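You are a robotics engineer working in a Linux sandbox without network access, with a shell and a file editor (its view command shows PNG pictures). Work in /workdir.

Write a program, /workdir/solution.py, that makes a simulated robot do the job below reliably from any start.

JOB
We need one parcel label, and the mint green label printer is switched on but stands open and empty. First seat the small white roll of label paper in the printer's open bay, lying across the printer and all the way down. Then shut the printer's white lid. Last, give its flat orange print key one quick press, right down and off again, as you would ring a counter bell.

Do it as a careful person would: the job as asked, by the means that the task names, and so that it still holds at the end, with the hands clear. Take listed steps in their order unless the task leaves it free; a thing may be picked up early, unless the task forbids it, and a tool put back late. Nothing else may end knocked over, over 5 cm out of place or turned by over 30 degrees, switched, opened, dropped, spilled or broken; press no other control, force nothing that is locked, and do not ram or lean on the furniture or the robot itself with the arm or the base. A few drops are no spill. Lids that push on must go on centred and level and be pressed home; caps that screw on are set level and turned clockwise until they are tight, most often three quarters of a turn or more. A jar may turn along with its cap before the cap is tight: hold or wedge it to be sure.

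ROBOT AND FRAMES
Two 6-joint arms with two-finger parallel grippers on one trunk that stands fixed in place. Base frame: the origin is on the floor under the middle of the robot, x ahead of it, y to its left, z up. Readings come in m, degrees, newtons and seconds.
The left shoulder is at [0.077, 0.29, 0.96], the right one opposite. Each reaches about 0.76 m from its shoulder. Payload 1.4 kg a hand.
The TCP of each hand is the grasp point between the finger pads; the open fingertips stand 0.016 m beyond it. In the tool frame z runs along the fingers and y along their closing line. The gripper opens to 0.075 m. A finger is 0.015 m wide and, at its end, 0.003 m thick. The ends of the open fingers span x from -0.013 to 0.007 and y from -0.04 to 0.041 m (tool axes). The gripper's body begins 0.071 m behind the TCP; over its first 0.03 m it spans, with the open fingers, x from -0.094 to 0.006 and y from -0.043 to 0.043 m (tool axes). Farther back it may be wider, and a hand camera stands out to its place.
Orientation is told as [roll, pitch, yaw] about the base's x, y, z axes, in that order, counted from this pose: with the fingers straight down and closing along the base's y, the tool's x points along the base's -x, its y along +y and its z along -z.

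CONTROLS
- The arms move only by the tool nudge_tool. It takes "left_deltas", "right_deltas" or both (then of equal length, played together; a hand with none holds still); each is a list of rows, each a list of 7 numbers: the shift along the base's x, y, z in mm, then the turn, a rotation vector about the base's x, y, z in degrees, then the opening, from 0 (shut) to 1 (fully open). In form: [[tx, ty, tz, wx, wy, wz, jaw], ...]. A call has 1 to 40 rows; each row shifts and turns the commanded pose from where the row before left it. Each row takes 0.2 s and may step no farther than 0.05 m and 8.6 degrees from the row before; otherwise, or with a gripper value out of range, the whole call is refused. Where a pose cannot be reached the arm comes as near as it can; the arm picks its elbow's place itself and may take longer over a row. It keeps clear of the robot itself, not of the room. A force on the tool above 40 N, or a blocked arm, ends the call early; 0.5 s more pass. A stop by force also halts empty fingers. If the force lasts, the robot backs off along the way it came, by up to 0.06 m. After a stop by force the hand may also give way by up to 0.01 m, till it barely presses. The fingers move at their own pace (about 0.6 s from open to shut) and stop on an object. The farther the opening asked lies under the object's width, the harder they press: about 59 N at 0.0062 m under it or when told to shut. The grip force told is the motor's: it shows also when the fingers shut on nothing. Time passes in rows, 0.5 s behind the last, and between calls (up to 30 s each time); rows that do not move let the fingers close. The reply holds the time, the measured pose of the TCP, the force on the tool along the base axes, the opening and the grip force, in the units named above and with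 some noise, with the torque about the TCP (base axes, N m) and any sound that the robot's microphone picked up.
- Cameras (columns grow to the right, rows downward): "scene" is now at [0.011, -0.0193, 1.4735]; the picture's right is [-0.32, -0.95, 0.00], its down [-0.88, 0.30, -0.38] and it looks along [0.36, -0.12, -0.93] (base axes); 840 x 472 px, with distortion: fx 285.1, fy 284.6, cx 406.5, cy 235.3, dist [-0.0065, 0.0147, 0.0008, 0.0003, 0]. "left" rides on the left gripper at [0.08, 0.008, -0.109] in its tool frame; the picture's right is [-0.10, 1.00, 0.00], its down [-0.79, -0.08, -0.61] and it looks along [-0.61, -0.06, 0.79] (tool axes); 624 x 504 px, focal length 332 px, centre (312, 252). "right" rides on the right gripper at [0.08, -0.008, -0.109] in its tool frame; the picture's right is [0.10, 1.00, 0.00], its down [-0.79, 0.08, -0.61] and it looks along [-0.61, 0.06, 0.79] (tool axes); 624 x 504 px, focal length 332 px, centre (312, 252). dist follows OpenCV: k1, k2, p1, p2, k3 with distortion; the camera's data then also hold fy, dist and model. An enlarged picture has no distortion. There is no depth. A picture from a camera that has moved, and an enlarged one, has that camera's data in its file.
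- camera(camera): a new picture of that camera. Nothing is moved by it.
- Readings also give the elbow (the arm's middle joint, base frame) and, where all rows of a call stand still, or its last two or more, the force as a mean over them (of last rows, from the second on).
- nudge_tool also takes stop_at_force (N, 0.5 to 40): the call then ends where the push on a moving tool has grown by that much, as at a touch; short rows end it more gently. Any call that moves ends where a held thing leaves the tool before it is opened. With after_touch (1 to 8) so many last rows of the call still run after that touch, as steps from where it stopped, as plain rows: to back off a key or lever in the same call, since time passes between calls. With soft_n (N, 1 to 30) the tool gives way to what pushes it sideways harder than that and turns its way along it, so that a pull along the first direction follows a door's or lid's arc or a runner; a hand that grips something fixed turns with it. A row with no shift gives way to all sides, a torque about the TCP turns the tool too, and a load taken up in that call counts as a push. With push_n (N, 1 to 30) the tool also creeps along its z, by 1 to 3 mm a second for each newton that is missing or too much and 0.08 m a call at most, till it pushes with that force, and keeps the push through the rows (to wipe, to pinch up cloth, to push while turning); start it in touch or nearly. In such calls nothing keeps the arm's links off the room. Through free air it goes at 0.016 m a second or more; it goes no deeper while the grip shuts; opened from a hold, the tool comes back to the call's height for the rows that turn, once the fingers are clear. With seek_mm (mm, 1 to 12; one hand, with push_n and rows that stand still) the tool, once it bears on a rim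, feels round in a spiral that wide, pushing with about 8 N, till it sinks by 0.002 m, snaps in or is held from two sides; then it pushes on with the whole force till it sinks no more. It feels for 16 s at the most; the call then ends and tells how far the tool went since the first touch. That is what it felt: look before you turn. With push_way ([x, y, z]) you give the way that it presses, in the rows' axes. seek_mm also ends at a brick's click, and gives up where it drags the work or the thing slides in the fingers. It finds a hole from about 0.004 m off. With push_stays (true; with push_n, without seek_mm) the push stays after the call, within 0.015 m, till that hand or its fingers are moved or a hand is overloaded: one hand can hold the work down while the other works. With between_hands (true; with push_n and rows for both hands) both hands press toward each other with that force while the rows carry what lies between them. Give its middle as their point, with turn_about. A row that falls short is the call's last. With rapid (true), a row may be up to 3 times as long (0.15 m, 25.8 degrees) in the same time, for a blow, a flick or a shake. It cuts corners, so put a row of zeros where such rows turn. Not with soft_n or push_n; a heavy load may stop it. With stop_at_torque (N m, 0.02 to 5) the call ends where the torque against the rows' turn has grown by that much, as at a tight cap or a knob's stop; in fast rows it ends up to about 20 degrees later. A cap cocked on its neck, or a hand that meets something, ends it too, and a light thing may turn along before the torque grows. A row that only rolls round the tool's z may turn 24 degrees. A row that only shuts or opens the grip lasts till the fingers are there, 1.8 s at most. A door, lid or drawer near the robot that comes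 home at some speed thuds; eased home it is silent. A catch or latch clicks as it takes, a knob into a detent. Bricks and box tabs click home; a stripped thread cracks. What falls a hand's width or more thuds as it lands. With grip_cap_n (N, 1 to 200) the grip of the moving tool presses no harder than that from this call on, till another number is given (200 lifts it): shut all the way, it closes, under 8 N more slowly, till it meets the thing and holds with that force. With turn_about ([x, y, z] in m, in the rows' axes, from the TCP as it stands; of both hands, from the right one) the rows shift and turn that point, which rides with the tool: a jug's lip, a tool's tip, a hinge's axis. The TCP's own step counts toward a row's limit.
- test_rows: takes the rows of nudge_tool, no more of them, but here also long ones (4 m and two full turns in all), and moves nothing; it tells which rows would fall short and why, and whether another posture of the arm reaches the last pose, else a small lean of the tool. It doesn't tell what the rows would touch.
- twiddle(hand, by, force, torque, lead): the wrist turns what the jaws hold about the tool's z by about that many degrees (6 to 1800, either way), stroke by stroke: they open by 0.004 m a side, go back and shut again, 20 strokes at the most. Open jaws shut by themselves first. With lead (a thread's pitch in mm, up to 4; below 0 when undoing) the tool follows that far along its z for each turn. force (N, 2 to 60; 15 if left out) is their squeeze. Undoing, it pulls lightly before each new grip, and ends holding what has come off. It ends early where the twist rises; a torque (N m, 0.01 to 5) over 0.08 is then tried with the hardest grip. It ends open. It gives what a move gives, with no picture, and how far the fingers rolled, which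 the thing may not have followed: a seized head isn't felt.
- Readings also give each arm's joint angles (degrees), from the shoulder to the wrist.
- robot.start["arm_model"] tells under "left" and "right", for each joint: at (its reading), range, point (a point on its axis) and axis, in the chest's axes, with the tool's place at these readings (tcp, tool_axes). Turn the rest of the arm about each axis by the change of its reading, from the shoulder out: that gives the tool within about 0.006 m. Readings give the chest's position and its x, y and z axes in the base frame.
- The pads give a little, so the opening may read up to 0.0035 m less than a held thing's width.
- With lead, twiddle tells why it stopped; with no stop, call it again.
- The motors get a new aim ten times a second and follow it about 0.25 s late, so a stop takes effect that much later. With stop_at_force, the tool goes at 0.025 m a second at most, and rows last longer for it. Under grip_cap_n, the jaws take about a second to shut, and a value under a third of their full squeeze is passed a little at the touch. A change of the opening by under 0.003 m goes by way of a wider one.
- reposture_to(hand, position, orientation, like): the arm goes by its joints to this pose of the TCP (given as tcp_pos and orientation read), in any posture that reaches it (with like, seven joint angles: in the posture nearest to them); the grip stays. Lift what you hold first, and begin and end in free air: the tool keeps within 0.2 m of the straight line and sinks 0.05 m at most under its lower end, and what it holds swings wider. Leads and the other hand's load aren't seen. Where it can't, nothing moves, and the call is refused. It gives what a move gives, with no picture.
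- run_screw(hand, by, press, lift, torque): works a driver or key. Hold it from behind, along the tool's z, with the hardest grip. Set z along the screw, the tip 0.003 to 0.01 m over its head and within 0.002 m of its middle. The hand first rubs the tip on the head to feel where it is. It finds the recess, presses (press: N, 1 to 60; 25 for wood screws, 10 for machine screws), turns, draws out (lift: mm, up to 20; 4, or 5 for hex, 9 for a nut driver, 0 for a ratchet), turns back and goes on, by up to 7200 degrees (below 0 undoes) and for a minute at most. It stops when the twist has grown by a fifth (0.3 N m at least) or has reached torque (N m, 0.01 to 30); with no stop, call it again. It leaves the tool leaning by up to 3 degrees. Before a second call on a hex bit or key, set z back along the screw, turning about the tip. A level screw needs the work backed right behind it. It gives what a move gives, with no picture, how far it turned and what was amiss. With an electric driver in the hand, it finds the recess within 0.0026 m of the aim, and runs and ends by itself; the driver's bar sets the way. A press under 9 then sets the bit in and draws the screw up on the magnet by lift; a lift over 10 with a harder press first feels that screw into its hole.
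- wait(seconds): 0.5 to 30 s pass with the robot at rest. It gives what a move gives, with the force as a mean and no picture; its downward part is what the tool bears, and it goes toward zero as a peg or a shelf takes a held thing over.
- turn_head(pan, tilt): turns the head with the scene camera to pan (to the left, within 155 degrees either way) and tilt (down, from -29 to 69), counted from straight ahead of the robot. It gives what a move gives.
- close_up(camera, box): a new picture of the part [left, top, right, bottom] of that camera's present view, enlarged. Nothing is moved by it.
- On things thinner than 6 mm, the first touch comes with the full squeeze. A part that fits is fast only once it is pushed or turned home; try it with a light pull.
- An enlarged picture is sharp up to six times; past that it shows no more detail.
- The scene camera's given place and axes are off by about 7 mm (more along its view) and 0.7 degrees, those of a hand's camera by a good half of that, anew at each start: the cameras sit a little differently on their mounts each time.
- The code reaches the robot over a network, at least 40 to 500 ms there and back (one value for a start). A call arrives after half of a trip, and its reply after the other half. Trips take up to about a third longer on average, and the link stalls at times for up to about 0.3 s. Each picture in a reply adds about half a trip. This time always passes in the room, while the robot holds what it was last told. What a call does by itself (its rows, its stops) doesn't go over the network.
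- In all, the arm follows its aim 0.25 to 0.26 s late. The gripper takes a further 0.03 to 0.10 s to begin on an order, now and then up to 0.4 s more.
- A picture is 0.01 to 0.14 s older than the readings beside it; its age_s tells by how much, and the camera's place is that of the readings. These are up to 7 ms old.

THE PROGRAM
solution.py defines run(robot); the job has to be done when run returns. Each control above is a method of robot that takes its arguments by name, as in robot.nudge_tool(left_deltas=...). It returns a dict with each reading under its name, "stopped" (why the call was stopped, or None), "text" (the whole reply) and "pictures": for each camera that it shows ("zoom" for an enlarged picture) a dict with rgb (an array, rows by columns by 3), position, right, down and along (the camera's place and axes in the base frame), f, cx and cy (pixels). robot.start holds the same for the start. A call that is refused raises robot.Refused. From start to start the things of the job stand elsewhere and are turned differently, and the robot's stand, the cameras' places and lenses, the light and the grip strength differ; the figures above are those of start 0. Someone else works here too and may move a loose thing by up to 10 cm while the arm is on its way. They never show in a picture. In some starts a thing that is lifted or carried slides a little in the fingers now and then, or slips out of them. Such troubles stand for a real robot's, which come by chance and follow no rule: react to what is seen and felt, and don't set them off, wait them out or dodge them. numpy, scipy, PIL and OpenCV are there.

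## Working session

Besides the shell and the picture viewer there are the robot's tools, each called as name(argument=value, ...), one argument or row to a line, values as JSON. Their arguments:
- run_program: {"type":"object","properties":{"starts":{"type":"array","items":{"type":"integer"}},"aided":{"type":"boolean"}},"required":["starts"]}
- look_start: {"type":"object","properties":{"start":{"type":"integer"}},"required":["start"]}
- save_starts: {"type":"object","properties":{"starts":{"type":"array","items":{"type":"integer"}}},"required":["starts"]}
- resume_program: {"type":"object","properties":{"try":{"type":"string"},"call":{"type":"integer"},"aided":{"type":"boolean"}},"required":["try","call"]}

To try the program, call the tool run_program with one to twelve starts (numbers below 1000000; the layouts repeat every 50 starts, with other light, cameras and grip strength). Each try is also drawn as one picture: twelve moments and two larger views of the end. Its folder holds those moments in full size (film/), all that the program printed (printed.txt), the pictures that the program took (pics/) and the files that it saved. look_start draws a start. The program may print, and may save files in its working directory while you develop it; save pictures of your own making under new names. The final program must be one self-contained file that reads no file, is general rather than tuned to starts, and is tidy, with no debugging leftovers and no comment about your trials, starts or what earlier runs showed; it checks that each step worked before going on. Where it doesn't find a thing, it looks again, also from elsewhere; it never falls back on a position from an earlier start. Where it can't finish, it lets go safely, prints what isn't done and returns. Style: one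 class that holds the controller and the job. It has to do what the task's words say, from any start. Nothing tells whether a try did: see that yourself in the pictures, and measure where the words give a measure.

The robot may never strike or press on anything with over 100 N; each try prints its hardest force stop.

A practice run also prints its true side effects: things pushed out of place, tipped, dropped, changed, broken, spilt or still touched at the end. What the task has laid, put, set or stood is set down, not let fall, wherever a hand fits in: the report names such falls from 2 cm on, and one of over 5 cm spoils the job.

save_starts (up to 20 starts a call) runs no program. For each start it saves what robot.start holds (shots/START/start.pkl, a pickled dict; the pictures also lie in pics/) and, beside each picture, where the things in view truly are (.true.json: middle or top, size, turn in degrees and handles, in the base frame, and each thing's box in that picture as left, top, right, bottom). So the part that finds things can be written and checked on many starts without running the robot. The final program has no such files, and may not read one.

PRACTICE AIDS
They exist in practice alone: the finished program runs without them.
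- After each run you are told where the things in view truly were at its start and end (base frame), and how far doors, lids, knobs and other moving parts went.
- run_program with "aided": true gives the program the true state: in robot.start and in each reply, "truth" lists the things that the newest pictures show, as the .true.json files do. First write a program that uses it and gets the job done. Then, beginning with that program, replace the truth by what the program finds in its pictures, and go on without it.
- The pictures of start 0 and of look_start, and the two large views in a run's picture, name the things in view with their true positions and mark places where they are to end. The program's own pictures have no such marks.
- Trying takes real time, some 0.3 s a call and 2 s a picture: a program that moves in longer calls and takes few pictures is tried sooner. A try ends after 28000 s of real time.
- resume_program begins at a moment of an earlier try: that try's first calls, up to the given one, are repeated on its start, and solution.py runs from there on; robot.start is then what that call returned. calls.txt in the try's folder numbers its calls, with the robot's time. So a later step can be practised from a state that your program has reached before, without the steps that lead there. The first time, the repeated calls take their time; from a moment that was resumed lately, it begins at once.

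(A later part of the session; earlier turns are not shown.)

```bash
cd /workdir; cat p4_arm.py; cat xh.py; cat mkdev.sh; cat p9_dev.py
```

```text
# ---------------------------------------------------------------- arms

SIDES = {"left": 1, "right": -1}
JOINT_LOW = np.array([-148, -88, 14, -88, 2, -118.0])  # the elbow is straight at 14 degrees
JOINT_HIGH = np.array([173, 118, 175, 88, 178, 118.0])
EASY_ELBOW = 42  # with a straighter elbow the arm sways for a while after each move
SHOULDER_OFFSET, UPPER_ARM, WRIST_LINK = 0.02, 0.264, 0.074
FOREARM, FOREARM_KINK = np.hypot(0.245, 0.06), np.arctan2(0.06, 0.245)
WRIST_TO_TCP = np.array([0.044, 0, 0.1663])
JOINT_STIFFNESS = np.array([80, 80, 80, 10, 10, 10])  # N m per radian


def arm_base(hand):
    return np.array([0.06, 0.3 * SIDES[hand], 0.96])


def inward(hand, tools):
    """The level direction from the tool toward its arm's base."""
    return unit((arm_base(hand) - tools[..., :3, 3]) * (1, 1, 0))


def joints_for(hand, tools):
    """The six joint angles for poses of the tool; a pose too far away gets a straight elbow."""
    x, z = tools[..., :3, 0], tools[..., :3, 2]
    wrist = tools[..., :3, 3] - tools[..., :3, :3] @ WRIST_TO_TCP - arm_base(hand)
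    swing = np.arctan2(wrist[..., 1], wrist[..., 0])
    cos, sin = np.cos(swing), np.sin(swing)
    pitch = np.arctan2(z[..., 0] * cos + z[..., 1] * sin, -z[..., 2])
    out = np.hypot(wrist[..., 0], wrist[..., 1]) - SHOULDER_OFFSET - WRIST_LINK * np.sin(pitch)
    up = wrist[..., 2] + WRIST_LINK * np.cos(pitch)
    bend = np.arccos(np.clip((out ** 2 + up ** 2 - UPPER_ARM ** 2 - FOREARM ** 2) / (2 * UPPER_ARM * FOREARM), -1, 1))
    shoulder = np.arctan2(out, up) - np.arctan2(FOREARM * np.sin(bend), UPPER_ARM + FOREARM * np.cos(bend))
    elbow = bend + FOREARM_KINK
    back = -np.stack([np.cos(pitch) * cos, np.cos(pitch) * sin, np.sin(pitch)], -1)
    roll = np.arctan2((np.cross(back, x) * z).sum(-1), (back * x).sum(-1))
    sideways = np.arcsin(np.clip(z[..., 1] * cos - z[..., 0] * sin, -1, 1))
    side = SIDES[hand]
    return np.degrees(np.stack([-side * swing, shoulder, elbow, np.pi - pitch - shoulder - elbow,
                                np.pi / 2 + side * sideways, -side * roll], -1))


def tool_at(hand, joints):
    """The tool's poses for rows of joint angles."""
    side = SIDES[hand]
    swing, shoulder, elbow, flex, sideways, roll = np.moveaxis(np.asarray(joints, float), -1, 0)
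    chain = pose(arm_base(hand), turn(Z, -side * swing))
    chain = chain @ pose(SHOULDER_OFFSET * X, turn(Y, shoulder)) @ pose(UPPER_ARM * Z, turn(Y, elbow - 90))
    chain = chain @ pose((0.245, 0, 0.06), turn(Y, flex - 90)) @ pose(-WRIST_LINK * Z, turn(X, side * (sideways - 90)))
    return chain @ pose(rotation=turn(Z, side * roll) @ DOWN) @ pose(WRIST_TO_TCP)


def levers(hand, tools):
    """How far the fingertips sink for each radian that a joint turns."""
    nudged = tool_at(hand, joints_for(hand, tools)[..., None, :] + np.vstack([np.zeros(6), 0.1 * np.eye(6)]))
    heights = carry(nudged, FINGERTIP[None])[..., 0, 2]
    return (heights[..., :1] - heights[..., 1:]) / np.radians(0.1)


def joint_room(hand, tools):
    """How many degrees the nearest joint is from its end; an almost straight elbow counts as near it."""
    joints = joints_for(hand, tools)
    room = np.minimum(joints - JOINT_LOW, JOINT_HIGH - joints)
    room[..., 2] = np.minimum((joints[..., 2] - JOINT_LOW[2] - 8) * 0.35, JOINT_HIGH[2] - joints[..., 2])
    return room.min(-1)


def stretch(joints):
    """By how many degrees the elbow is straighter than is easy."""
    return np.maximum(EASY_ELBOW - joints[..., 2], 0)


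def strain(hand, tools):
    """The cost of holding each series of poses (last axis but two): lean and nearness to the joints' ends."""
    room = joint_room(hand, tools).min(-1)
    lean = np.degrees(np.arccos(np.clip(-tools[..., 2, 2], -1, 1))).max(-1)
    return np.where(room < 1, np.inf, (lean / 30) ** 2 + (np.maximum(11 - room, 0) / 4) ** 2)


def clearance(tools, points, printer, boxes):
    """For each pose of the tool: the least distance of its points from the printer, and from the desk."""
    local = carry(inverse(printer) @ tools, points)
    near = (np.abs(local - (0.04, 0, 0)) < (0.16, 0.09, 0.175)).all(-1)
    distance = np.full(near.shape, 0.04)
    if near.any():
        distance[near] = np.minimum(distance_to(boxes, local[near]), 0.04)
    return distance.min(-1), local[..., 2].min(-1)


def tightness(distance, least, ample):
    """A cost that is zero at an ample distance, 6 at the least distance and infinite below it."""
    return np.where(distance < least, np.inf, 6 * (np.maximum(ample - distance, 0) / (ample - least)) ** 2)


def cheapest(costs, further_costs, limit=np.inf, batch=16, patience=None):
    """Index and size of the least sum of costs and further_costs(indices), which is asked as seldom as can be."""
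    order, best = np.argsort(costs)[:patience], (None, limit)
    for first in range(0, len(order), batch):
        chosen = order[first:first + batch]
        chosen = chosen[costs[chosen] < best[1]]
        if not len(chosen):
            break
        totals = costs[chosen] + further_costs(chosen)
        if totals.min() < best[1]:
            best = chosen[totals.argmin()], totals.min()
    return best if best[0] is not None else (None, np.inf)


def joint_way(hand, corners, step=0.04):
    """Poses along straight joint moves through the corners, each within one row of the one before."""
    poses = []
    for a, b in zip(corners, corners[1:]):
        fine = tool_at(hand, np.linspace(a, b, 9))
        distance, angle = np.max([gap(p, q) for p, q in zip(fine, fine[1:])], 0) * 8
        count = int(np.ceil(max(distance / step, angle / 7.5, 1e-6)))
        poses.append(tool_at(hand, np.linspace(a, b, count + 1)[1:]))
    return np.concatenate(poses)


def eased(way):
    """Rows of joint angles from the first one on, in smaller steps where the elbow is almost straight."""
    pace = np.interp(np.minimum(way[1:, 2], way[:-1, 2]), (30, 50), (0.8, 12))
    counts = np.ceil(np.abs(np.diff(way[:, 2])) / pace + 1e-6).astype(int)
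    return np.vstack([np.linspace(a, b, count + 1)[1:] for a, b, count in zip(way, way[1:], counts)])


def route(hand, start, goal, points, printer, boxes):
    """A way through free air: straight in the joints, or over points above the two ends."""
    def raised(tool):
        shifts = [up * Z + back * inward(hand, tool) for up, back in
                  ((0, 0), (0.03, 0), (0.06, 0), (0.1, 0), (0.05, 0.04), (0.1, 0.06), (0.15, 0.05), (0.15, 0.12))]
        joints = joints_for(hand, shifted(tool, np.array(shifts + [-0.05 * tool[:3, 2], -0.1 * tool[:3, 2]])))
        by_shoulder = joints[0] - np.outer((5, 10), np.eye(6)[1])
        return np.clip(np.vstack([joints, by_shoulder]), JOINT_LOW + 2, JOINT_HIGH - 2)

    def free(tools):
        return np.minimum(*clearance(tools, points, printer, boxes))

    firsts, lasts = raised(start), raised(goal)
    corners = np.array([[firsts[0], a, b, lasts[0]] for a in firsts for b in lasts])
    lengths = np.linalg.norm(np.diff(tool_at(hand, corners)[..., :3, 3], axis=1), axis=2).sum(1)
    at_start, at_goal = free(np.array([start, goal]))

    def crowding(chosen):
        way = joint_way(hand, corners[chosen[0]], 0.015)
        wanted = np.minimum(at_start + 0.3 * np.linalg.norm(way[:, :3, 3] - start[:3, 3], axis=1),
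                            at_goal + 0.3 * np.linalg.norm(way[:, :3, 3] - goal[:3, 3], axis=1))
        return np.array([40 * max((np.minimum(wanted - 0.003, 0.035) - free(way)).max(), 0)])

    return corners[cheapest(lengths + (stretch(corners).max(1) / 25) ** 2, crowding, batch=1)[0]]



def _taps(self, hand, plan, variants, reps):
    def above(height): return self.printer @ shifted(plan.pose, height * Z)
    def height(): return carry(inverse(self.printer) @ self.tool(hand), hand_points(self.opening[hand]))[:, 2].min() - KEY[2]
    def rows(stroke, drop, v={}):
        heights, forces = np.transpose(stroke)[:2]; tool = self.tool(hand); lv = levers(hand, tool)
        heights = heights * MM - drop; czz = (lv ** 2 / JOINT_STIFFNESS).sum()
        wl = np.degrees(lv / JOINT_STIFFNESS) * (np.arange(6) > 2)
        q = joints_for(hand, tool); d = np.diff(carry(tool_at(hand, np.array([q, q + 0.1 * wl])), FINGERTIP[None])[:, 0], axis=0)[0]
        side = unit(d * (1, 1, 0))
        if v.get('along'):
            forces = forces + np.maximum(-heights, 0) / czz; heights = np.maximum(heights, 0)
        drag = np.array(v.get('drag', [0] * len(stroke))) * MM
        leads = np.outer(forces, np.degrees(lv / JOINT_STIFFNESS))
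        return tool_at(hand, joints_for(hand, shifted(lifted(self.aim[hand], heights), np.outer(drag, side))) + leads)
    res = {k: '' for k in variants}
    self.set_opening(hand, 0); self.travel(hand, above(TAP_LOOKS[0])); self.look(hand)
    for rep in range(reps):
        for i, (name, v) in enumerate(variants.items()):
            off = (-1.5, 0, 1.5)[rep % 3] * MM
            try:
                self.opening[hand] = v.get('open', 0)
                self.move(hand, above(0.024)); self.move(hand, above(0.012))
                if i == 0 and rep % 5 == 0: self.look(hand)
                start = v.get('start', 6.5) * MM
                for _ in range(4):
                    if height() + off > start + 0.002: self.follow(hand, rows([(max(start - height() - off, -0.004) / MM, 0)], 0))
                h = height() + off; c = self.clicks
                if 'cut' in v:
                    R = rows([(h / 2 / MM, 0)] + v['rows'], h, v); self.follow(hand, R[:v['cut'] + 1]); n = self.reading['text'].count('click')
                    self.follow(hand, R[-2:]); res[name] += str(n).replace('1', '.') + '+' * self.reading['text'].count('click'); continue
                if 'fn' in v: v['fn'](self, hand, h, rows)
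                else: self.follow(hand, rows([(h / 2 / MM, 0)] * v.get('pre', 1) + v['rows'], h, v))
                res[name] += str(self.reading['text'].count('click')).replace('1', '.')
            except Setback:
                res[name] += 'S'; self.lift(hand)
    self.move(hand, above(0.04))
    lv = levers(hand, self.tool(hand)); R = plan.pose[:3, :3]
    _print(hand[0], 'lean', round(np.degrees(np.arccos(-R[2, 2]))), 'xz', round(R[2, 0], 2), 'yz', round(R[2, 1], 2), 'e', round(joints_for(hand, self.tool(hand))[2]), 'lev', np.round(lv[1:] * 1e3).astype(int), *[f'{k} {len(v)}:{v.replace(".", "")}' for k, v in res.items() if k != '_'])
def _run(self):
    self.park_both(); self.survey(); self.seated = True
    for _ in range(3):
        if self.lid > 4: self.attempt(self.shut_lid); self.withdraw(); self.survey()
    _experiment(self)
def _both(self, variants, reps, planner=None, which=None):
    planner = planner or plan_tap
    hands = sorted((h for h in SIDES if planner(h, self.printer, limit=12).hand), key=lambda h: planner(h, self.printer).cost)
    for hand in (hands if which is None else [hands[which]]):
        plan = planner(hand, self.printer, limit=12)
        if not plan.hand: continue
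        self.sight_printer(hand, self.printer @ shifted(plan.pose, TAP_LOOKS[0] * Z))
        plan = planner(hand, self.printer)
        if plan.hand: _taps(self, hand, plan, variants, reps)
        self.withdraw(); self.survey()
LabelJob.run = _run
V0 = [(-.5,0),(-2,1),(-2.5,3),(-2.5,5.5),(5,0),(25,0)]
def _posture(hand, printer, pitch, sideways, roll):
    out = carry(printer, KEY[None])[0] - arm_base(hand)
    rot = printer[:3, :3].T @ turn(Z, np.degrees(np.arctan2(out[1], out[0]))) @ turn(Y, -pitch) @ turn(X, sideways) @ turn(Z, roll) @ DOWN
    points = hand_points(0); ends = carry(pose(rotation=rot), points[points[:, 2] > 0.012])
    w = np.exp((ends[:, 2:].min() - ends[:, 2:]) / 0.001); tool = pose(KEY - (w * ends).sum(0) / w.sum(), rot)
    ok = joint_room(hand, printer @ lifted(tool, np.r_[-0.01, TAP_LOOKS])).min() > 3 and min(*clearance(tool, points[points[:, 2] < 0], pose(), printer_boxes(0))) > 0.004
    return Plan(0, hand, tool) if ok else Plan()
def _scan(self, postures, variants, reps):
    hand = best_plan(plan_tap, self.handicaps('key'), self.printer).hand
    for p in postures:
        plan = _posture(hand, self.printer, *p)
        if not plan.hand: _print(p, 'no'); continue
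        self.sight_printer(hand, self.printer @ shifted(plan.pose, TAP_LOOKS[0] * Z))
        plan = _posture(hand, self.printer, *p)
        if plan.hand: _print(p, end=' '); _taps(self, hand, plan, variants, reps)
    self.withdraw()
def _send(self, hand, poses, rapid=False):
    if not rapid: return self.follow(hand, poses)
    rows = []
    for corner in poses:
        for target in between(self.aim[hand], corner, 0.145, 25):
            shift, spin = target[:3, 3] - self.aim[hand][:3, 3], turn_vector(target[:3, :3] @ self.aim[hand][:3, :3].T)
            rows.append([*(shift / MM).tolist(), *spin.tolist(), float(self.opening[hand] / FULL_OPENING)]); self.aim[hand] = target
    self.reading = self.robot.nudge_tool(**{f"{hand}_deltas": rows}, rapid=True)
    if self.reading["stopped"] or "out of reach" in self.reading["text"]:
        self.aim[hand] = self.tool(hand); raise Setback("stopped")
def _split(self, Ls, Rs, reps, which=-1):
    stat = {k: '' for k in [*Ls, *Rs]}; n = [0]
    def fn(self, hand, h, rows):
        i = n[0]; n[0] += 1
        L, R = list(Ls)[i % len(Ls)], list(Rs)[(i // len(Ls)) % len(Rs)]
        P = rows([(h / 2 / MM, 0)] + Ls[L] + Rs[R], h)
        for name, part in ((L, P[:len(Ls[L]) + 1]), (R, P[len(Ls[L]) + 1:])):
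            try: _send(self, hand, part, name.endswith('r'))
            except Setback: stat[name] += 'S'; raise
            c = self.reading['text'].count('click'); stat[name] += '.' if c == (name == L) else str(c)
    _both(self, {'_': dict(fn=fn)}, reps, which=which)
    _print(*[f'{k} {len(v)}:{v.replace(".", "")}' for k, v in stat.items()])
V1 = V0[:4] + [(8,-3),(25,-1)]
cd /workdir; cat p[1-6]_*.py p9_dev.py $1 > solution.py; python3 -c "import ast;ast.parse(open('solution.py').read())"


import pickle as _pk, time as _tm
np.set_printoptions(precision=1, suppress=True, linewidth=170)
_Base = LabelJob
_LOG = []
_lines = ['']
_truth = {}
def _say(*a):
    _lines.append(' '.join(map(str, a)))
_print = print
def print(*a):
    _say('!!', *a)
_best_fit = best_fit
def best_fit(*a, **k):
    f = _best_fit(*a, **k); _lines[-1] += f' <{f.match:.2f}/{f.count}>'; return f
_inked = shows_label
def shows_label(v, p):
    s = _inked(v, p); _say('INK', s); return s
class _Robot:
    def __init__(s, r): s.r, s.start, s.Refused = r, r.start, r.Refused
    def __getattr__(s, n):
        def call(**k):
            out = getattr(s.r, n)(**k)
            if n in ('camera', 'close_up'):
                t = out.get('truth') or []
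                _truth.clear(); _truth.update({x['name']: x for x in (t['things'] if isinstance(t, dict) else t)})
            return out
        return call
class LabelJob(_Base):
    def follow(self, hand, poses, **o):
        before = self.aim[hand]
        try: super().follow(hand, poses, **o)
        finally:
            r = self.reading; t = self.tool(hand); p = poses[-1]
            _LOG.append(dict(kind='move', hand=hand, start=before, poses=np.array(poses), tool=t, opts=o, reading={k: v for k, v in r.items() if k != 'pictures'}))
            extra = [l[:110] for l in r['text'].split('\n') if not l.startswith(('left_', 'right_', 'chest', 'head', 'time', 'left joints', 'right joints', 'stops so far', 'stopped in'))]
            _say(f"  t{r['time_s']} {hand[0]} n{len(poses)} d", np.round((p[:3, 3] - before[:3, 3]) * 1e3).astype(int), 'Fz', r[hand + '_ft_force'][2], 'op', r[hand + '_opening'], 'e', round(r[hand + '_joint angles'][3]), (r['stopped'] or '')[:90], extra or '')
    def steer(self, hand, poses, *a, **k):
        m = super().steer(hand, poses, *a, **k); _lines[-1] += ' miss ' + str(m * 1e3); return m
    def zoom(self, *a, **k):
        v = super().zoom(*a, **k); self._log(v, 'zoom', None); return v
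    def head_views(self, *a):
        for v in super().head_views(*a):
            self._log(v, 'head', None); yield v
    def _log(self, v, hand, tool):
        _LOG.append(dict(kind='view', hand=hand, camera=v.camera, focal=v.focal, centre=v.centre, rgb=cv2.imencode('.png', v.rgb.round().astype(np.uint8))[1], clear=cv2.imencode('.png', v.clear)[1], tool=tool, grip=self.grip if hand == self.holder else None, lid=self.lid, t=self.reading['time_s'], printer=self.printer, truth=dict(_truth), opening=self.reading.get(hand + '_opening')))
        _say('view', sum(l['kind'] == 'view' for l in _LOG) - 1, hand, round(self.mount_match.get(hand, 0), 2) or '')
    def hand_view(self, hand):
        v = super().hand_view(hand); self._log(v, hand, self.tool(hand)); return v
    def note(self, what, f, show=True, **k):
        _LOG.append(dict(kind=what, pose=f, **k))
        if show: _lines[-1] += f' {what} {f[:3, 3] * 1e3} y{heading(f):.1f} {np.degrees(f[2, :2])}'
    def true_roll(self):
        if 'thermal label roll' in _truth and 'printer roll bay' in _truth:
            b = _truth['printer roll bay']; d = np.array(_truth['thermal label roll']['centre']) - (*b['top'][:2], 0.75)
            y = b['yaw'] - 90; y += 180 * round((heading(self.printer) - y) / 180)
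            return 'true ' + str(turn(Z, -y) @ d * 1e3)
        return ''
    def see_printer(self, hand, *a, **k):
        super().see_printer(hand, *a, **k); f = self.printer; self.note('printer', f)
        if hand != self.holder: _lines[-1] += ' tip ' + str(carry(inverse(f) @ self.tool(hand), FINGERTIP[None])[0] * 1e3)
    def see_roll(self, *a, **k):
        f = super().see_roll(*a, **k); self.note('roll', f); return f
    def see_roll_in_bay(self, *a, **k):
        f = super().see_roll_in_bay(*a, **k)
        if f is not None: self.note('seated', f, False, printer=self.printer); g = inverse(self.printer) @ f; _say('    BAY', g[:3, 3] * 1e3, np.degrees(g[[0, 2], 0]), self.seated, self.true_roll())
        return f
    def see_grip(self, hand, *a, **k):
        r = super().see_grip(hand, *a, **k); self.note('grip', self.grip); _lines[-1] += '' if r else ' UNSEEN'
        f = inverse(self.printer) @ self.tool(hand) @ self.grip; _say('    ROLL', f[:3, 3] * 1e3, np.degrees(f[[0, 2], 0]), self.true_roll()); return r
    def survey(self, *a, **k):
        super().survey(*a, **k); self.note('head printer', self.printer, lid=self.lid); _lines[-1] += f' lid {self.lid}'
    def spot_roll(self, *a, **k):
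        f = super().spot_roll(*a, **k)
        if f is not None: self.note('head roll', f)
        return f
def _wrap(name):
    def f(self, *a, **k):
        _say('==', name, *[x for x in a if isinstance(x, (str, int))]); return getattr(_Base, name)(self, *a, **k)
    setattr(LabelJob, name, f)
for _n in ('pick', 'seat', 'lay_down', 'shut_lid', 'tap_key', 'peer_at'): _wrap(_n)
def run(robot):
    job = LabelJob(_Robot(robot))
    try:
        job.run()
    finally:
        _pk.dump(_LOG, open('log.pkl', 'wb')); open('dev.txt', 'w').write('\n'.join(_lines) + '\n')
```

```bash
cd /workdir; cat p1_geo.py p2_shapes.py
```

```text
"""Load a label roll into a label printer, shut its lid and tap its print key.

Lengths are in metres (shape tables in millimetres) and angles in degrees. A pose is a 4 x 4 matrix.
The printer's frame lies on the desk under the middle of the bay, x toward the output tray, z up.
The roll's frame lies in its middle, x along its axis.
"""
from collections import Counter, namedtuple

import cv2
import numpy as np
from scipy.spatial.transform import Rotation

MM = 0.001
X, Y, Z = np.eye(3)
DOWN = np.diag([-1.0, 1.0, -1.0])  # the tool's axes with the fingers straight down


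# ---------------------------------------------------------------- geometry

def turn(axis, degrees):
    vectors = np.multiply.outer(degrees, axis)
    return Rotation.from_rotvec(vectors.reshape(-1, 3), degrees=True).as_matrix().reshape(vectors.shape + (3,))


def turn_vector(rotation):
    return Rotation.from_matrix(rotation).as_rotvec(degrees=True)


def pose(position=(0, 0, 0), rotation=np.eye(3)):
    position, rotation = np.asarray(position, float), np.asarray(rotation, float)
    result = np.zeros(np.broadcast_shapes(position.shape[:-1], rotation.shape[:-2]) + (4, 4))
    result[..., :3, :3], result[..., :3, 3], result[..., 3, 3] = rotation, position, 1
    return result


def inverse(frame):
    return np.linalg.inv(frame)


def carry(frame, points):
    """Points given in a frame, as seen from outside it."""
    return points @ np.swapaxes(frame[..., :3, :3], -1, -2) + frame[..., None, :3, 3]


def shifted(frame, shift):
    return pose(frame[..., :3, 3] + shift, frame[..., :3, :3])


def unit(vectors):
    return vectors / (np.linalg.norm(vectors, axis=-1, keepdims=True) + 1e-12)


def heading(frame):
    return np.degrees(np.arctan2(frame[1, 0], frame[0, 0]))


def gap(a, b):
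    """Distance and angle between two poses."""
    return np.linalg.norm(a[:3, 3] - b[:3, 3]), np.linalg.norm(turn_vector(a[:3, :3] @ b[:3, :3].T))


def combinations(*choices):
    return [axis.ravel() for axis in np.meshgrid(*choices, indexing="ij")]


def between(a, b, step=0.03, degrees=7.0):
    """Poses on the straight way from a to b, b included."""
    distance, angle = gap(a, b)
    count = int(np.ceil(max(distance / step, angle / degrees, 1e-6)))
    share = np.arange(1, count + 1) / count
    spin = turn_vector(b[:3, :3] @ a[:3, :3].T)
    return pose(a[:3, 3] + np.outer(share, b[:3, 3] - a[:3, 3]), turn(spin, share) @ a[:3, :3])


# ---------------------------------------------------------------- shapes

WOOD, MINT, WHITE = (125, 85, 55), (180, 210, 190), (225, 220, 212)
ORANGE, GREY, BLACK = (235, 140, 110), (85, 85, 90), (35, 35, 35)

DESK_HEIGHT = 0.75
ROLL_RADIUS, ROLL_HALF_LENGTH, CORE_RADIUS = 0.016, 0.026, 0.0059
HINGE = np.array([-44, 0, 54]) * MM
LID_OPEN = 105.0

# Boxes as x from, x to, y from, y to, z from, z to, edge radius, colour.
BODY_BOXES = [
    (-43, 107, -50, 50, 1.5, 12, 2, MINT),  # base
    (37, 107, -50, 50, 12, 58, 3, MINT),  # print head
    (-43, 37, 45, 50, 12, 48, 1, MINT),  # walls of the bay
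    (-43, 37, -50, -45, 12, 48, 1, MINT),
    (-43, -39, -45, 45, 12, 48, 1, MINT),
    (-28, 28, 29, 33, 12, 36, 1, WHITE),  # guides for the roll's ends
    (-28, 28, -33, -29, 12, 36, 1, WHITE),
    (12, 16, -29, 29, 12, 15, 0.5, WHITE),  # rails on the bay's floor
    (-16, -12, -29, 29, 12, 15, 0.5, WHITE),
    (66, 88, 17, 39, 60, 66.5, 2, ORANGE),  # print key
    (56, 68, -18, -6, 58, 68, 2, GREY),  # power switch
    (107, 157, -36, 36, 1.5, 5, 0.5, WHITE),  # output tray
    (156, 160, -36, 36, 1.5, 8.5, 1, WHITE),
]
LID_BOXES = [(1.5, 80.5, -50, 50, -5, 0, 1.5, WHITE), (73, 78.5, -15, 15, 0, 16, 1.5, WHITE)]  # plate and tab

# A finger in the tool's frame, y counted from its pad: its outline as the hand's camera sees it,
# and its cross sections as z, x from, x to, thickness.
FINGER_OUTLINE = np.array([
    (-43.8, 1.4, -30), (-34.9, 0.8, -20), (-17.5, -0.3, 0), (-10.4, -0.3, 8), (-4.8, 0, 16), (4.2, 0, 16),
    (7.3, 1.5, 16), (7.9, 4, 0), (7.2, 6.2, -10), (8.4, 8.6, -20), (8.4, 17.1, -40)]) * MM
FINGER_SECTIONS = np.array([
    (-71, -90, 8, 27), (-60, -82, 8, 26), (-40, -52, 8, 17), (-20, -35, 8, 8.6), (0, -17.5, 8, 4), (16, -4.5, 7, 2.5)]) * MM
FINGERTIP = np.array([1.5, 0, 16]) * MM
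HAND_CAMERA = np.array([80, 0, -109]) * MM
FULL_OPENING = 0.075

Boxes = namedtuple("Boxes", "frames halves radii colours")


def lid_frame(angle):
    return pose(HINGE, turn(-Y, angle))


def printer_boxes(lid_angle, backing=0.0):
    """The printer with its lid at this angle (None: no lid), the lid made thicker at its back by backing."""
    rows = [(pose(), box) for box in BODY_BOXES]
    if lid_angle is not None:
        rows += [(lid_frame(lid_angle), box[:5] + (box[5] + backing / MM,) + box[6:]) for box in LID_BOXES]
    spans = np.array([box[:6] for _, box in rows], float).reshape(-1, 3, 2) * MM
    frames = np.array([frame for frame, _ in rows]) @ pose(spans.mean(2))
    return Boxes(frames, np.diff(spans)[..., 0] / 2, np.array([box[6] for _, box in rows]) * MM,
                 np.array([box[7] for _, box in rows], float))


def cast(boxes, eye, rays):
    """For each ray: the distance to the first box that it meets (or inf), that box and the face's normal."""
    axes = boxes.frames[:, :3, :3]
    start = np.einsum("bi,bij->bj", eye - boxes.frames[:, :3, 3], axes)
    way = rays @ axes + 1e-12
    middle, spread = -start[:, None] / way, boxes.halves[:, None] / np.abs(way)
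    enter, leave = middle - spread, (middle + spread).min(2)
    reach = enter.max(2)
    reach[(reach > leave) | (reach < 0)] = np.inf
    box, ray = reach.argmin(0), np.arange(len(rays))
    face = enter[box, ray].argmax(1)
    return reach[box, ray], box, -np.sign(way[box, ray, face])[:, None] * axes[box, :, face]


def distance_to(boxes, points):
    """Signed distance of each point from the nearest box."""
    axes = boxes.frames[:, :3, :3].astype(np.float32)
    local = (points - boxes.frames[:, None, :3, 3]).astype(np.float32) @ axes
    beyond = np.abs(local) - (boxes.halves - boxes.radii[:, None])[:, None].astype(np.float32)
    outside = np.sqrt((np.maximum(beyond, 0) ** 2).sum(2))
    return (outside + np.minimum(beyond.max(2), 0) - boxes.radii[:, None]).min(0)


def solids(boxes, frame):
    """The corners of each box, for a printer at this pose."""
    signs = np.column_stack(combinations(*[(-1, 1)] * 3))
    return carry(frame @ boxes.frames, signs * boxes.halves[:, None])


def shell(low, high, spacing):
    """Points on the faces of a box given in millimetres."""
    ticks = [np.linspace(a, b, int(np.ceil((b - a) / spacing)) + 1) for a, b in zip(low, high)]
    grid = np.stack(np.meshgrid(*ticks), -1).reshape(-1, 3)
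    return grid[((grid == low) | (grid == high)).any(1)] * MM


def tube(centre, axis, radius, half_length, rings):
    """Points on a cylinder's mantle."""
    ring = turn(axis, np.arange(0, 360, 22.5)) @ (radius * Y)
    return (centre + ring + np.linspace(-half_length, half_length, rings)[:, None, None] * axis).reshape(-1, 3)


ROLL_POINTS = tube(np.zeros(3), X, ROLL_RADIUS, ROLL_HALF_LENGTH, 5)


def finger_slices(opening, side):
    """A finger as cross sections of points, from its root to its end."""
    slices = []
    for z in np.r_[-71:-20:8.5, -20:17:4.5] * MM:
        low, high, thickness = (np.interp(z, FINGER_SECTIONS[:, 0], column) for column in FINGER_SECTIONS.T[1:])
        xs = np.linspace(low, high, int((high - low) / 0.01) + 2)
        slices.append(np.array([(x, opening / 2 + thickness, z) for x in xs] + [(x, opening / 2, z) for x in (low, high)])
                      * (1, side, 1))
    return slices


def hand_points(opening):
    """Points on the fingers, the gripper's body, the wrist and the hand's camera, in the tool's frame."""
    fingers = finger_slices(opening, 1) + finger_slices(opening, -1)
    return np.vstack(fingers + [
        shell((-94, -43, -95), (6, 43, -71), 15), shell((62, -26, -140), (108, 26, -92), 25),
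        shell((-10, -8, -130), (62, 8, -115), 18), tube(np.array([-44, 0, -130]) * MM, Z, 0.031, 0.025, 3),
        tube(np.array([-44, 0, -220]) * MM, Z, 0.055, 0.05, 4)])


def hand_solids(opening):
    """Convex pieces of the gripper that its own camera sees."""
    solids = [shell((-94, -50, -90), (4, 50, -68), 200)]
    for side in (1, -1):
        slices = finger_slices(opening, side)
        solids += [np.vstack(pair) for pair in zip(slices, slices[1:])]
    return solids
```

```bash
cd /workdir; cat p3_vision.py
```

```text
# ---------------------------------------------------------------- vision

View = namedtuple("View", "camera focal centre rgb features clear")
Edges = namedtuple("Edges", "points across contrast")  # places, directions across, colour steps that way (or zeros)
Fit = namedtuple("Fit", "pose match count")  # match: the share of the expected edges that is really there
WORK_AREA = np.array([(0.15, -0.55, DESK_HEIGHT), (0.82, 0.55, DESK_HEIGHT)])  # as far as the arms reach


def features(rgb):
    """Brightness and two hue channels, whose steps depend little on exposure and colour cast."""
    red, green, blue = np.moveaxis(np.log(np.asarray(rgb, np.float32) + 12), -1, 0)
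    return np.stack([(red + green + blue) / 5, 2 * (green - red), 1.2 * (blue - green)], -1)


def lit(colour, upness):
    return features(np.asarray(colour) * (0.62 + 0.38 * np.clip(upness, 0, 1))[..., None])


def make_view(picture):
    rgb, focal, centre = picture["rgb"], picture["f"], np.array([picture["cx"], picture["cy"]]) - 0.5
    if "dist" in picture:
        lens = np.array([[focal, 0, centre[0]], [0, picture["fy"], centre[1]], [0, 0, 1]])
        plain = np.array([[focal, 0, centre[0]], [0, focal, centre[1]], [0, 0, 1]])
        rgb = cv2.undistort(rgb, lens, np.asarray(picture["dist"], float), None, plain)
    axes = Rotation.from_matrix(np.column_stack([picture["right"], picture["down"], picture["along"]]))
    rgb = cv2.GaussianBlur(rgb.astype(np.float32), (0, 0), 0.7)
    return View(pose(picture["position"], axes.as_matrix()), focal, centre, rgb, features(rgb),
                np.ones(rgb.shape[:2], np.uint8))


def project(view, points):
    local = carry(inverse(view.camera), np.atleast_2d(points))
    return view.centre + view.focal * local[..., :2] / np.maximum(local[..., 2:], 0.01)


def on_plane(view, pixels, height):
    """Where the pixels' rays meet the level plane at this height."""
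    rays = np.column_stack([(pixels - view.centre) / view.focal, np.ones(len(pixels))]) @ view.camera[:3, :3].T
    eye = view.camera[:3, 3]
    return eye + rays * (height - eye[2]) / np.minimum(rays[:, 2:], -0.05)


def masked(view, solids, margin):
    """The view with the convex hulls of these point sets marked as hidden."""
    hidden = np.zeros_like(view.clear)
    for points in solids:
        outline = np.clip(project(view, points), -5000, 5000).round().astype(np.int32)
        cv2.fillConvexPoly(hidden, cv2.convexHull(outline), 1)
    return view._replace(clear=view.clear & (1 - cv2.dilate(hidden, np.ones((2 * margin + 1,) * 2, np.uint8))))


def sample(image, pixels):
    pixels = pixels.astype(np.float32)
    return cv2.remap(image, pixels[..., 0], pixels[..., 1], cv2.INTER_LINEAR, borderValue=0)


def box_edges(boxes, eye, spacing=0.003):
    """Points on the edges of the boxes that show from the eye."""
    parts = []
    for index, (frame, half, radius) in enumerate(zip(boxes.frames, boxes.halves, boxes.radii)):
        for k in range(3):
            i, j = (k + 1) % 3, (k + 2) % 3
            run = half[k] - radius - 0.001
            count = int(2 * run / spacing + 0.5)
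            if count < 1:
                continue
            places = np.outer((2 * np.arange(count) + 1 - count) / count * run, frame[:3, k]) + frame[:3, 3]
            for a, b in ((1, 1), (1, -1), (-1, 1), (-1, -1)):
                first, second = a * frame[:3, i], b * frame[:3, j]
                parts.append(np.hstack([places + first * half[i] + second * half[j],
                                        np.tile(np.r_[frame[:3, k], first, second, index], (count, 1))]))
    table = np.vstack(parts)
    sight = table[:, :3] - eye
    facing = np.stack([(sight * table[:, 6:9]).sum(1) < 0, (sight * table[:, 9:12]).sum(1) < 0])
    table, crease = table[facing.any(0)], facing.all(0)[facing.any(0)]
    points, outward, owner = table[:, :3], table[:, 6:9] + table[:, 9:12], table[:, 12].astype(int)
    across = unit(np.cross(points - eye, table[:, 3:6]))
    across *= np.sign((across * outward).sum(1, keepdims=True) + 1e-9)
    distance = np.linalg.norm(points - eye, axis=1)
    beyond_desk = distance * points[:, 2] > 0.3 * (eye[2] - points[:, 2])
    looks, own, hidden, against_room = [], False, False, False
    for side in (1, -1):
        reach, box, normal = cast(boxes, eye, unit(points + side * 0.0007 * across - eye))
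        met = np.isfinite(reach)
        looks.append(np.where(met[:, None], lit(boxes.colours[box], normal[:, 2]), features(WOOD)))
        own = own | (met & (box == owner))
        hidden = hidden | ((reach < distance - 0.004) & (box != owner))
        against_room = against_room | (beyond_desk & ~met)
    contrast = looks[0] - looks[1]
    rounded = points + boxes.radii[owner, None] * (np.where(crease[:, None], unit(outward), across) - outward)
    telling = (np.linalg.norm(contrast[:, 1:], axis=1) > 0.15) | (contrast[:, 0] < -0.15) | crease
    keep = own & ~hidden & telling & (np.linalg.norm(contrast, axis=1) > 0.15)
    return Edges(rounded[keep], across[keep], (contrast * ~against_room[:, None])[keep])


def roll_edges(eye, up):
    """Points on the outline, the near rim and the core of the roll on the desk, as they show from the eye."""
    angles, radius = np.radians(np.arange(0, 360, 9)), ROLL_RADIUS
    ring = np.outer(np.cos(angles), Y) + np.outer(np.sin(angles), Z)
    front = ring @ eye > radius
    outside, mantle = features(WOOD), lit(WHITE, ring @ up)
    parts = []
    for end in (1, -1):
        rim = end * ROLL_HALF_LENGTH * X + radius * ring
        across = unit(np.cross(rim - eye, np.cross(X, ring)))
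        if end * eye[0] > ROLL_HALF_LENGTH + 0.1 * np.linalg.norm(eye):
            across *= np.sign((across * ring).sum(1, keepdims=True))
            face = lit(WHITE, end * up[0]) - 0.16 * X
            parts.append((rim, across, np.where(front[:, None], mantle, outside) - face))
            core = rim - (radius - CORE_RADIUS) * ring
            parts.append((core[::3], across[::3], np.tile(0.2 * X, (len(core[::3]), 1))))
        else:
            across *= np.sign(end * across[:, :1])
            parts.append((rim[front], across[front], (outside - mantle)[front]))
    toward = unit(eye * (Y + Z))
    lean = radius / max(np.hypot(eye[1], eye[2]), 1.01 * radius)
    line = np.outer(np.linspace(-0.92, 0.92, 20) * ROLL_HALF_LENGTH, X)
    for side in (1, -1):
        normal = lean * toward + side * np.sqrt(1 - lean ** 2) * np.cross(X, toward)
        parts.append((line + radius * normal, np.tile(normal, (len(line), 1)),
                      np.tile(outside - lit(WHITE, normal @ up), (len(line), 1))))
    return Edges(*map(np.vstack, zip(*parts)))


def some(edges, keep):
    return Edges(*(column[keep] for column in edges))


def printer_shape(lid_angle):
    """A shape gives the edges of a thing at a pose, as they show from an eye in the thing's frame."""
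    boxes = printer_boxes(lid_angle)
    return lambda frame, eye: box_edges(boxes, eye)


def roll_on_desk(frame, eye):
    edges = roll_edges(eye, frame[2, :3])
    return some(edges, np.linalg.norm(edges.contrast, axis=1) > 0.15)


def roll_anywhere(frame, eye):
    edges = roll_edges(eye, frame[2, :3])
    return edges._replace(contrast=0 * edges.contrast)


def roll_by_printer(printer, lid_angle):
    boxes = printer_boxes(lid_angle)

    def shape(frame, eye):
        edges, local = roll_anywhere(frame, eye), inverse(printer) @ frame
        sight = (edges.points - eye) @ local[:3, :3].T
        reach = cast(boxes, carry(local, eye[None])[0], unit(sight))[0]
        return some(edges, reach > np.linalg.norm(sight, axis=1) - 0.001)

    return shape


def finger_shape(opening):
    points, ways = [], []
    for side in (1, -1):
        outline = (FINGER_OUTLINE + opening / 2 * Y) * (1, side, 1)
        for a, b in zip(outline, outline[1:]):
            count = max(1, int(np.linalg.norm(b - a) / 0.0015))
            points += [a + (b - a) * (k + 0.5) / count for k in range(count)]
            ways += [side * (b - a)] * count
    points, contrast = np.array(points), np.tile(features(WOOD) - features(BLACK), (len(points), 1))
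    return lambda frame, eye: Edges(points, unit(np.cross(ways, points - eye)), contrast)


def shown(view, shape, frame):
    """The shape's edges for a thing at this pose, with their pixels and normals in the picture."""
    edges = shape(frame, (inverse(frame) @ view.camera)[:3, 3])
    pixels = project(view, carry(frame, edges.points))
    return edges, pixels, unit(project(view, carry(frame, edges.points + 1e-4 * edges.across)) - pixels)


def per_step(contrast):
    """Weights of the features, by which a colour step of this contrast comes to one."""
    return contrast / ((contrast ** 2).sum(1, keepdims=True) + 1e-9)


def find_steps(view, pixels, normals, contrast, span):
    """Along each normal: how far off the expected colour step lies, how strong it is, and whether it can show."""
    offsets = np.arange(-span - 1, span + 2)
    line = pixels[:, None] + offsets[:, None] * normals[:, None]
    steps, clear = np.gradient(sample(view.features, line), axis=1), sample(view.clear, line) > 0
    slope = np.where(contrast.any(1, keepdims=True), np.einsum("nkc,nc->nk", steps, per_step(contrast)),
                     np.linalg.norm(steps, axis=2) / 0.5)
    slope = slope * (clear & np.roll(clear, 1, 1) & np.roll(clear, -1, 1))
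    inner = slope[:, 1:-1]
    peaks = np.where((inner >= slope[:, :-2]) & (inner >= slope[:, 2:]), np.minimum(inner, 0.25), 0)
    best = (peaks * np.exp(-0.5 * (offsets[1:-1] / (0.8 * span)) ** 2)).argmax(1)
    # The logarithm pulls a step toward its dark side, so its exact place comes from the plain colours.
    near = offsets[best + 1, None] + np.arange(-3, 4)
    colours = sample(view.rgb, pixels[:, None] + near[..., None] * normals[:, None])
    rise = np.einsum("nkc,nc->nk", colours[:, 2:] - colours[:, :-2], colours[:, 4] - colours[:, 2])
    row, top = np.arange(len(pixels)), rise[:, 1:-1].argmax(1)
    before, at, after = (rise[row, top + k] for k in range(3))
    shift = np.clip(0.5 * (before - after) / np.minimum(before - 2 * at + after, -1e-6), -0.5, 0.5)
    return near[row, top + 2] + shift, peaks[row, best], clear[:, span - 1:span + 4].all(1)


def refine(view, shape, guess, slack, pivot=None, spans=(10, 6, 4, 3)):
    """Fit a thing's pose to the picture. slack: how far it may shift along and turn about the guess's axes."""
    pivot = guess[:3, 3] if pivot is None else pivot
    slack, axes = np.asarray(slack, float), guess[:3, :3]

    def moved(change):
        spin = turn(axes @ (change * slack)[3:], 1.0)
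        return pose(pivot - spin @ pivot + axes @ (change * slack)[:3], spin) @ guess

    change = np.zeros(6)
    for span in spans:
        edges, pixels, normals = shown(view, shape, moved(change))
        if len(pixels) < 12:
            return Fit(guess, 0.0, 0)
        offset, strength, clear = find_steps(view, pixels, normals, edges.contrast, span)
        found = clear & (strength > 0.04)
        size = np.linalg.norm(edges.contrast, axis=1)
        trust = found * np.minimum(strength / 0.15, 1) * np.where(size > 0, np.minimum(size / 0.5, 1), 1)

        def miss(change):
            return ((project(view, carry(moved(change), edges.points)) - pixels) * normals).sum(1) - offset

        slopes = np.column_stack([(miss(change + 0.01 * step) - miss(change)) * 100 for step in np.eye(6)])
        for scale in (span / 2, span / 3, span / 4, span / 4):
            error = miss(change)
            weight = 0.25 * trust / (1 + (error / scale) ** 2) / max(scale, 1)
            change = change - np.linalg.solve(slopes.T * weight @ slopes + np.eye(6),
                                              slopes.T @ (weight * error) + change)
    agree = found & (np.abs(miss(change)) < 1.5)
    return Fit(moved(change), agree.sum() / max(clear.sum(), 12), int(agree.sum()))


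def best_fit(view, shape, guesses, slack, pivot=None):
    fits = (refine(view, shape, guess, slack, pivot) for guess in guesses)
    return max(fits, key=lambda fit: fit.match * fit.count)


def lid_angle(view, printer):
    def score(angle):
        """Each edge that is there counts for the angle, and each that is missing against it."""
        edges, pixels, normals = shown(view, printer_shape(angle), printer)
        offset, strength, clear = find_steps(view, pixels, normals, edges.contrast, 3)
        return ((strength > 0.04) * np.exp(-0.5 * (offset / 1.2) ** 2) - 0.4)[clear].sum()

    rough = max(np.linspace(0, LID_OPEN, 36), key=score)
    return max(np.clip(rough + np.arange(-2, 3), 0, LID_OPEN), key=score)


def search(view, shape, guess, size, spread, turns, keep=3):
    """The likeliest poses of a thing of this size within spread of the guess, turned on the desk by any of turns."""
    distance = np.linalg.norm(guess[:3, 3] - view.camera[:3, 3])
    blur = max(1.0, 0.018 * size * view.focal / distance)
    smooth = cv2.GaussianBlur(view.features, (0, 0), blur)
    slopes = np.concatenate([np.gradient(smooth, axis=1), np.gradient(smooth, axis=0)], 2) * 2.5 * blur
    slopes = np.pad(slopes * view.clear[..., None], ((1, 1), (1, 1), (0, 0)))
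    span = spread * view.focal / distance
    steps = np.arange(-span, span + 1, max(1.5 * blur, span / 16))
    shifts = np.stack(np.meshgrid(steps, steps), -1).reshape(-1, 2)
    ranked = []
    for angle in turns:
        frame = pose(guess[:3, 3], turn(guess[:3, 2], angle) @ guess[:3, :3])
        edges, pixels, normals = shown(view, shape, frame)
        few = slice(None, None, len(pixels) // 200 + 1)
        expected = per_step(edges.contrast)[few]
        expected = np.hstack([expected * normals[few, :1], expected * normals[few, 1:]]).astype(np.float32)
        at = np.clip(pixels[few] + shifts[:, None] + 1.5, 0, np.array(slopes.shape[1::-1]) - 1).astype(int)
        score = np.clip(np.einsum("snc,nc->sn", slopes[at[..., 1], at[..., 0]], expected), -0.6, 0.6).mean(1)
        centre = project(view, frame[:3, 3]) + shifts[score.argmax()]
        ranked.append((score.max(), pose(on_plane(view, centre, frame[2, 3])[0], frame[:3, :3])))
    return [frame for _, frame in sorted(ranked, key=lambda entry: -entry[0])[:keep]]


def fit_roll(view, guess, spread, turns, slack):
    """Fit the roll on the desk near the guess, also a little along its axis, as a shadow may pass for its end."""
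    guesses = search(view, roll_on_desk, guess, 0.06, spread, turns)
    return best_fit(view, roll_on_desk, [*guesses, *(guesses[0] @ pose(np.outer((-0.011, 0.011), X)))], slack)


def in_work_area(places):
    return ((places > WORK_AREA[0]) & (places < WORK_AREA[1]))[:, :2].all(1)


def pale_patches(view, height, least, most):
    """Places within reach, nearest first, where something paler than the desk covers least to most square metres."""
    x, y = combinations(np.arange(0.42, 0.8, 0.01), np.arange(-0.3, 0.3, 0.01))
    pixels = project(view, np.column_stack([x, y, np.full(len(x), DESK_HEIGHT)]))[None]
    looks = sample(view.features, pixels)[sample(view.clear, pixels) > 0]
    if not len(looks):
        return []
    desk = np.median(looks, 0)
    pale = (view.features[..., 1] > desk[1] + 0.35) & (view.features[..., 0] > desk[0] + 0.1)
    _, _, stats, centres = cv2.connectedComponentsWithStats(
        cv2.morphologyEx(pale * view.clear, cv2.MORPH_OPEN, np.ones((2, 2), np.uint8)))
    places = on_plane(view, centres[1:], height)
    depths = (places - view.camera[:3, 3]) @ view.camera[:3, 2]
    areas = stats[1:, cv2.CC_STAT_AREA] * (depths / view.focal) ** 2
    fitting = (areas > least) & (areas < most) & in_work_area(places)
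    return sorted(places[fitting], key=lambda place: np.linalg.norm(place - WORK_AREA.mean(0)))


def desk_front(view, height):
    """How far ahead of the robot the desk's front edge runs, as a polynomial in y."""
    x, slant = combinations(np.arange(0.25, 0.55, 0.003), np.arange(-0.15, 0.15, 0.01))
    y = np.linspace(-0.25, 0.25, 60)
    lines = np.stack(np.broadcast_arrays(x[:, None] + np.outer(slant, y), y, height), -1)
    on_desk, beyond = (sample(view.features, project(view, lines + step * X))[..., 0] for step in (0.004, -0.004))
    best = np.percentile(on_desk - beyond, 30, axis=1).argmax()
    return slant[best], x[best]


def free_spots(view, height):
    """Places on bare desk, well away from its front edge."""
    x, y = combinations(np.arange(0.06, 0.32, 0.03), np.arange(-0.3, 0.28, 0.03))
    x = x + np.polyval(desk_front(view, height), y)
    spots = np.column_stack([x, y, np.full(len(x), height)])
    around = spots[:, None] + np.column_stack(combinations(*[np.linspace(-0.045, 0.045, 13)] * 2, [0]))
    looks = sample(cv2.GaussianBlur(view.features, (0, 0), 1), project(view, around))
    odd = np.abs(looks - np.median(looks, (0, 1))).max(1) > (0.4, 0.3, 0.3)
    return spots[~odd.any(1)]


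def is_white(view, printer, lid, roll):
    """Whether a roll at this pose in the bay shows as white, where the empty printer would show as mint."""
    boxes, eye = printer_boxes(lid), (inverse(printer) @ view.camera)[:3, 3]

    def hue(points, colour, unhidden, percentile):
        reach, box, _ = cast(boxes, eye, unit(points - eye))
        pixels = project(view, carry(printer, points))[None]
        chosen = (boxes.colours[box] == colour).all(1) & np.isfinite(reach) & (sample(view.clear, pixels)[0] > 0)
        chosen &= reach > unhidden * np.linalg.norm(points - eye, axis=1)
        return np.percentile(sample(view.features, pixels)[0, chosen, 1], percentile) if chosen.any() else np.nan

    core = carry(inverse(printer) @ roll, tube(np.zeros(3), X, 0.7 * ROLL_RADIUS, 0.8 * ROLL_HALF_LENGTH, 9))
    around = np.column_stack(combinations(np.arange(-60, 160, 3), np.arange(-50, 51, 3), [30])) * MM
    return not hue(core, MINT, True, 75) > hue(around, WHITE, False, 50) + 0.16


def hides_rails(view, printer, lid, roll):
    """Whether the edges on the bay's floor are gone where a roll at this pose would hide them."""
    edges, pixels, normals = shown(view, printer_shape(lid), printer)
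    offset, strength, clear = find_steps(view, pixels, normals, edges.contrast, 3)
    covered = sample(masked(view, [carry(roll, 0.87 * ROLL_POINTS)], 0).clear, pixels[None])[0] == 0
    behind = clear & covered & (np.abs(edges.points - (0, 0, 0.01)) < (0.03, 0.03, 0.01)).all(1)
    return ((strength > 0.04) & (np.abs(offset) < 1.5))[behind].sum() <= max(behind.sum() / 2, 2)


def shows_label(view, printer):
    """Whether there is print on the output tray; None if too little of the tray shows to tell."""
    x, y = np.meshgrid(np.arange(122, 146, 0.5), np.arange(-26, 26, 0.5))
    points = np.column_stack([x.ravel(), y.ravel(), np.full(x.size, 5.5)]) * MM
    eye, pixels = (inverse(printer) @ view.camera)[:3, 3], project(view, carry(printer, points)).reshape(*x.shape, 2)
    unhidden = cast(printer_boxes(0), eye, unit(points - eye))[0] > np.linalg.norm(points - eye, axis=1) - 0.002
    showing = cv2.erode(sample(view.clear, pixels) * unhidden.reshape(x.shape), np.ones((9, 9), np.uint8)) > 0
    brightness = sample(view.rgb, pixels).mean(2)
    paper = cv2.morphologyEx(brightness, cv2.MORPH_CLOSE, np.ones((13, 1), np.uint8))
    if (showing & (brightness < 0.88 * paper)).sum() > 40:
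        return True
    return False if showing.mean() > 0.7 else None
```

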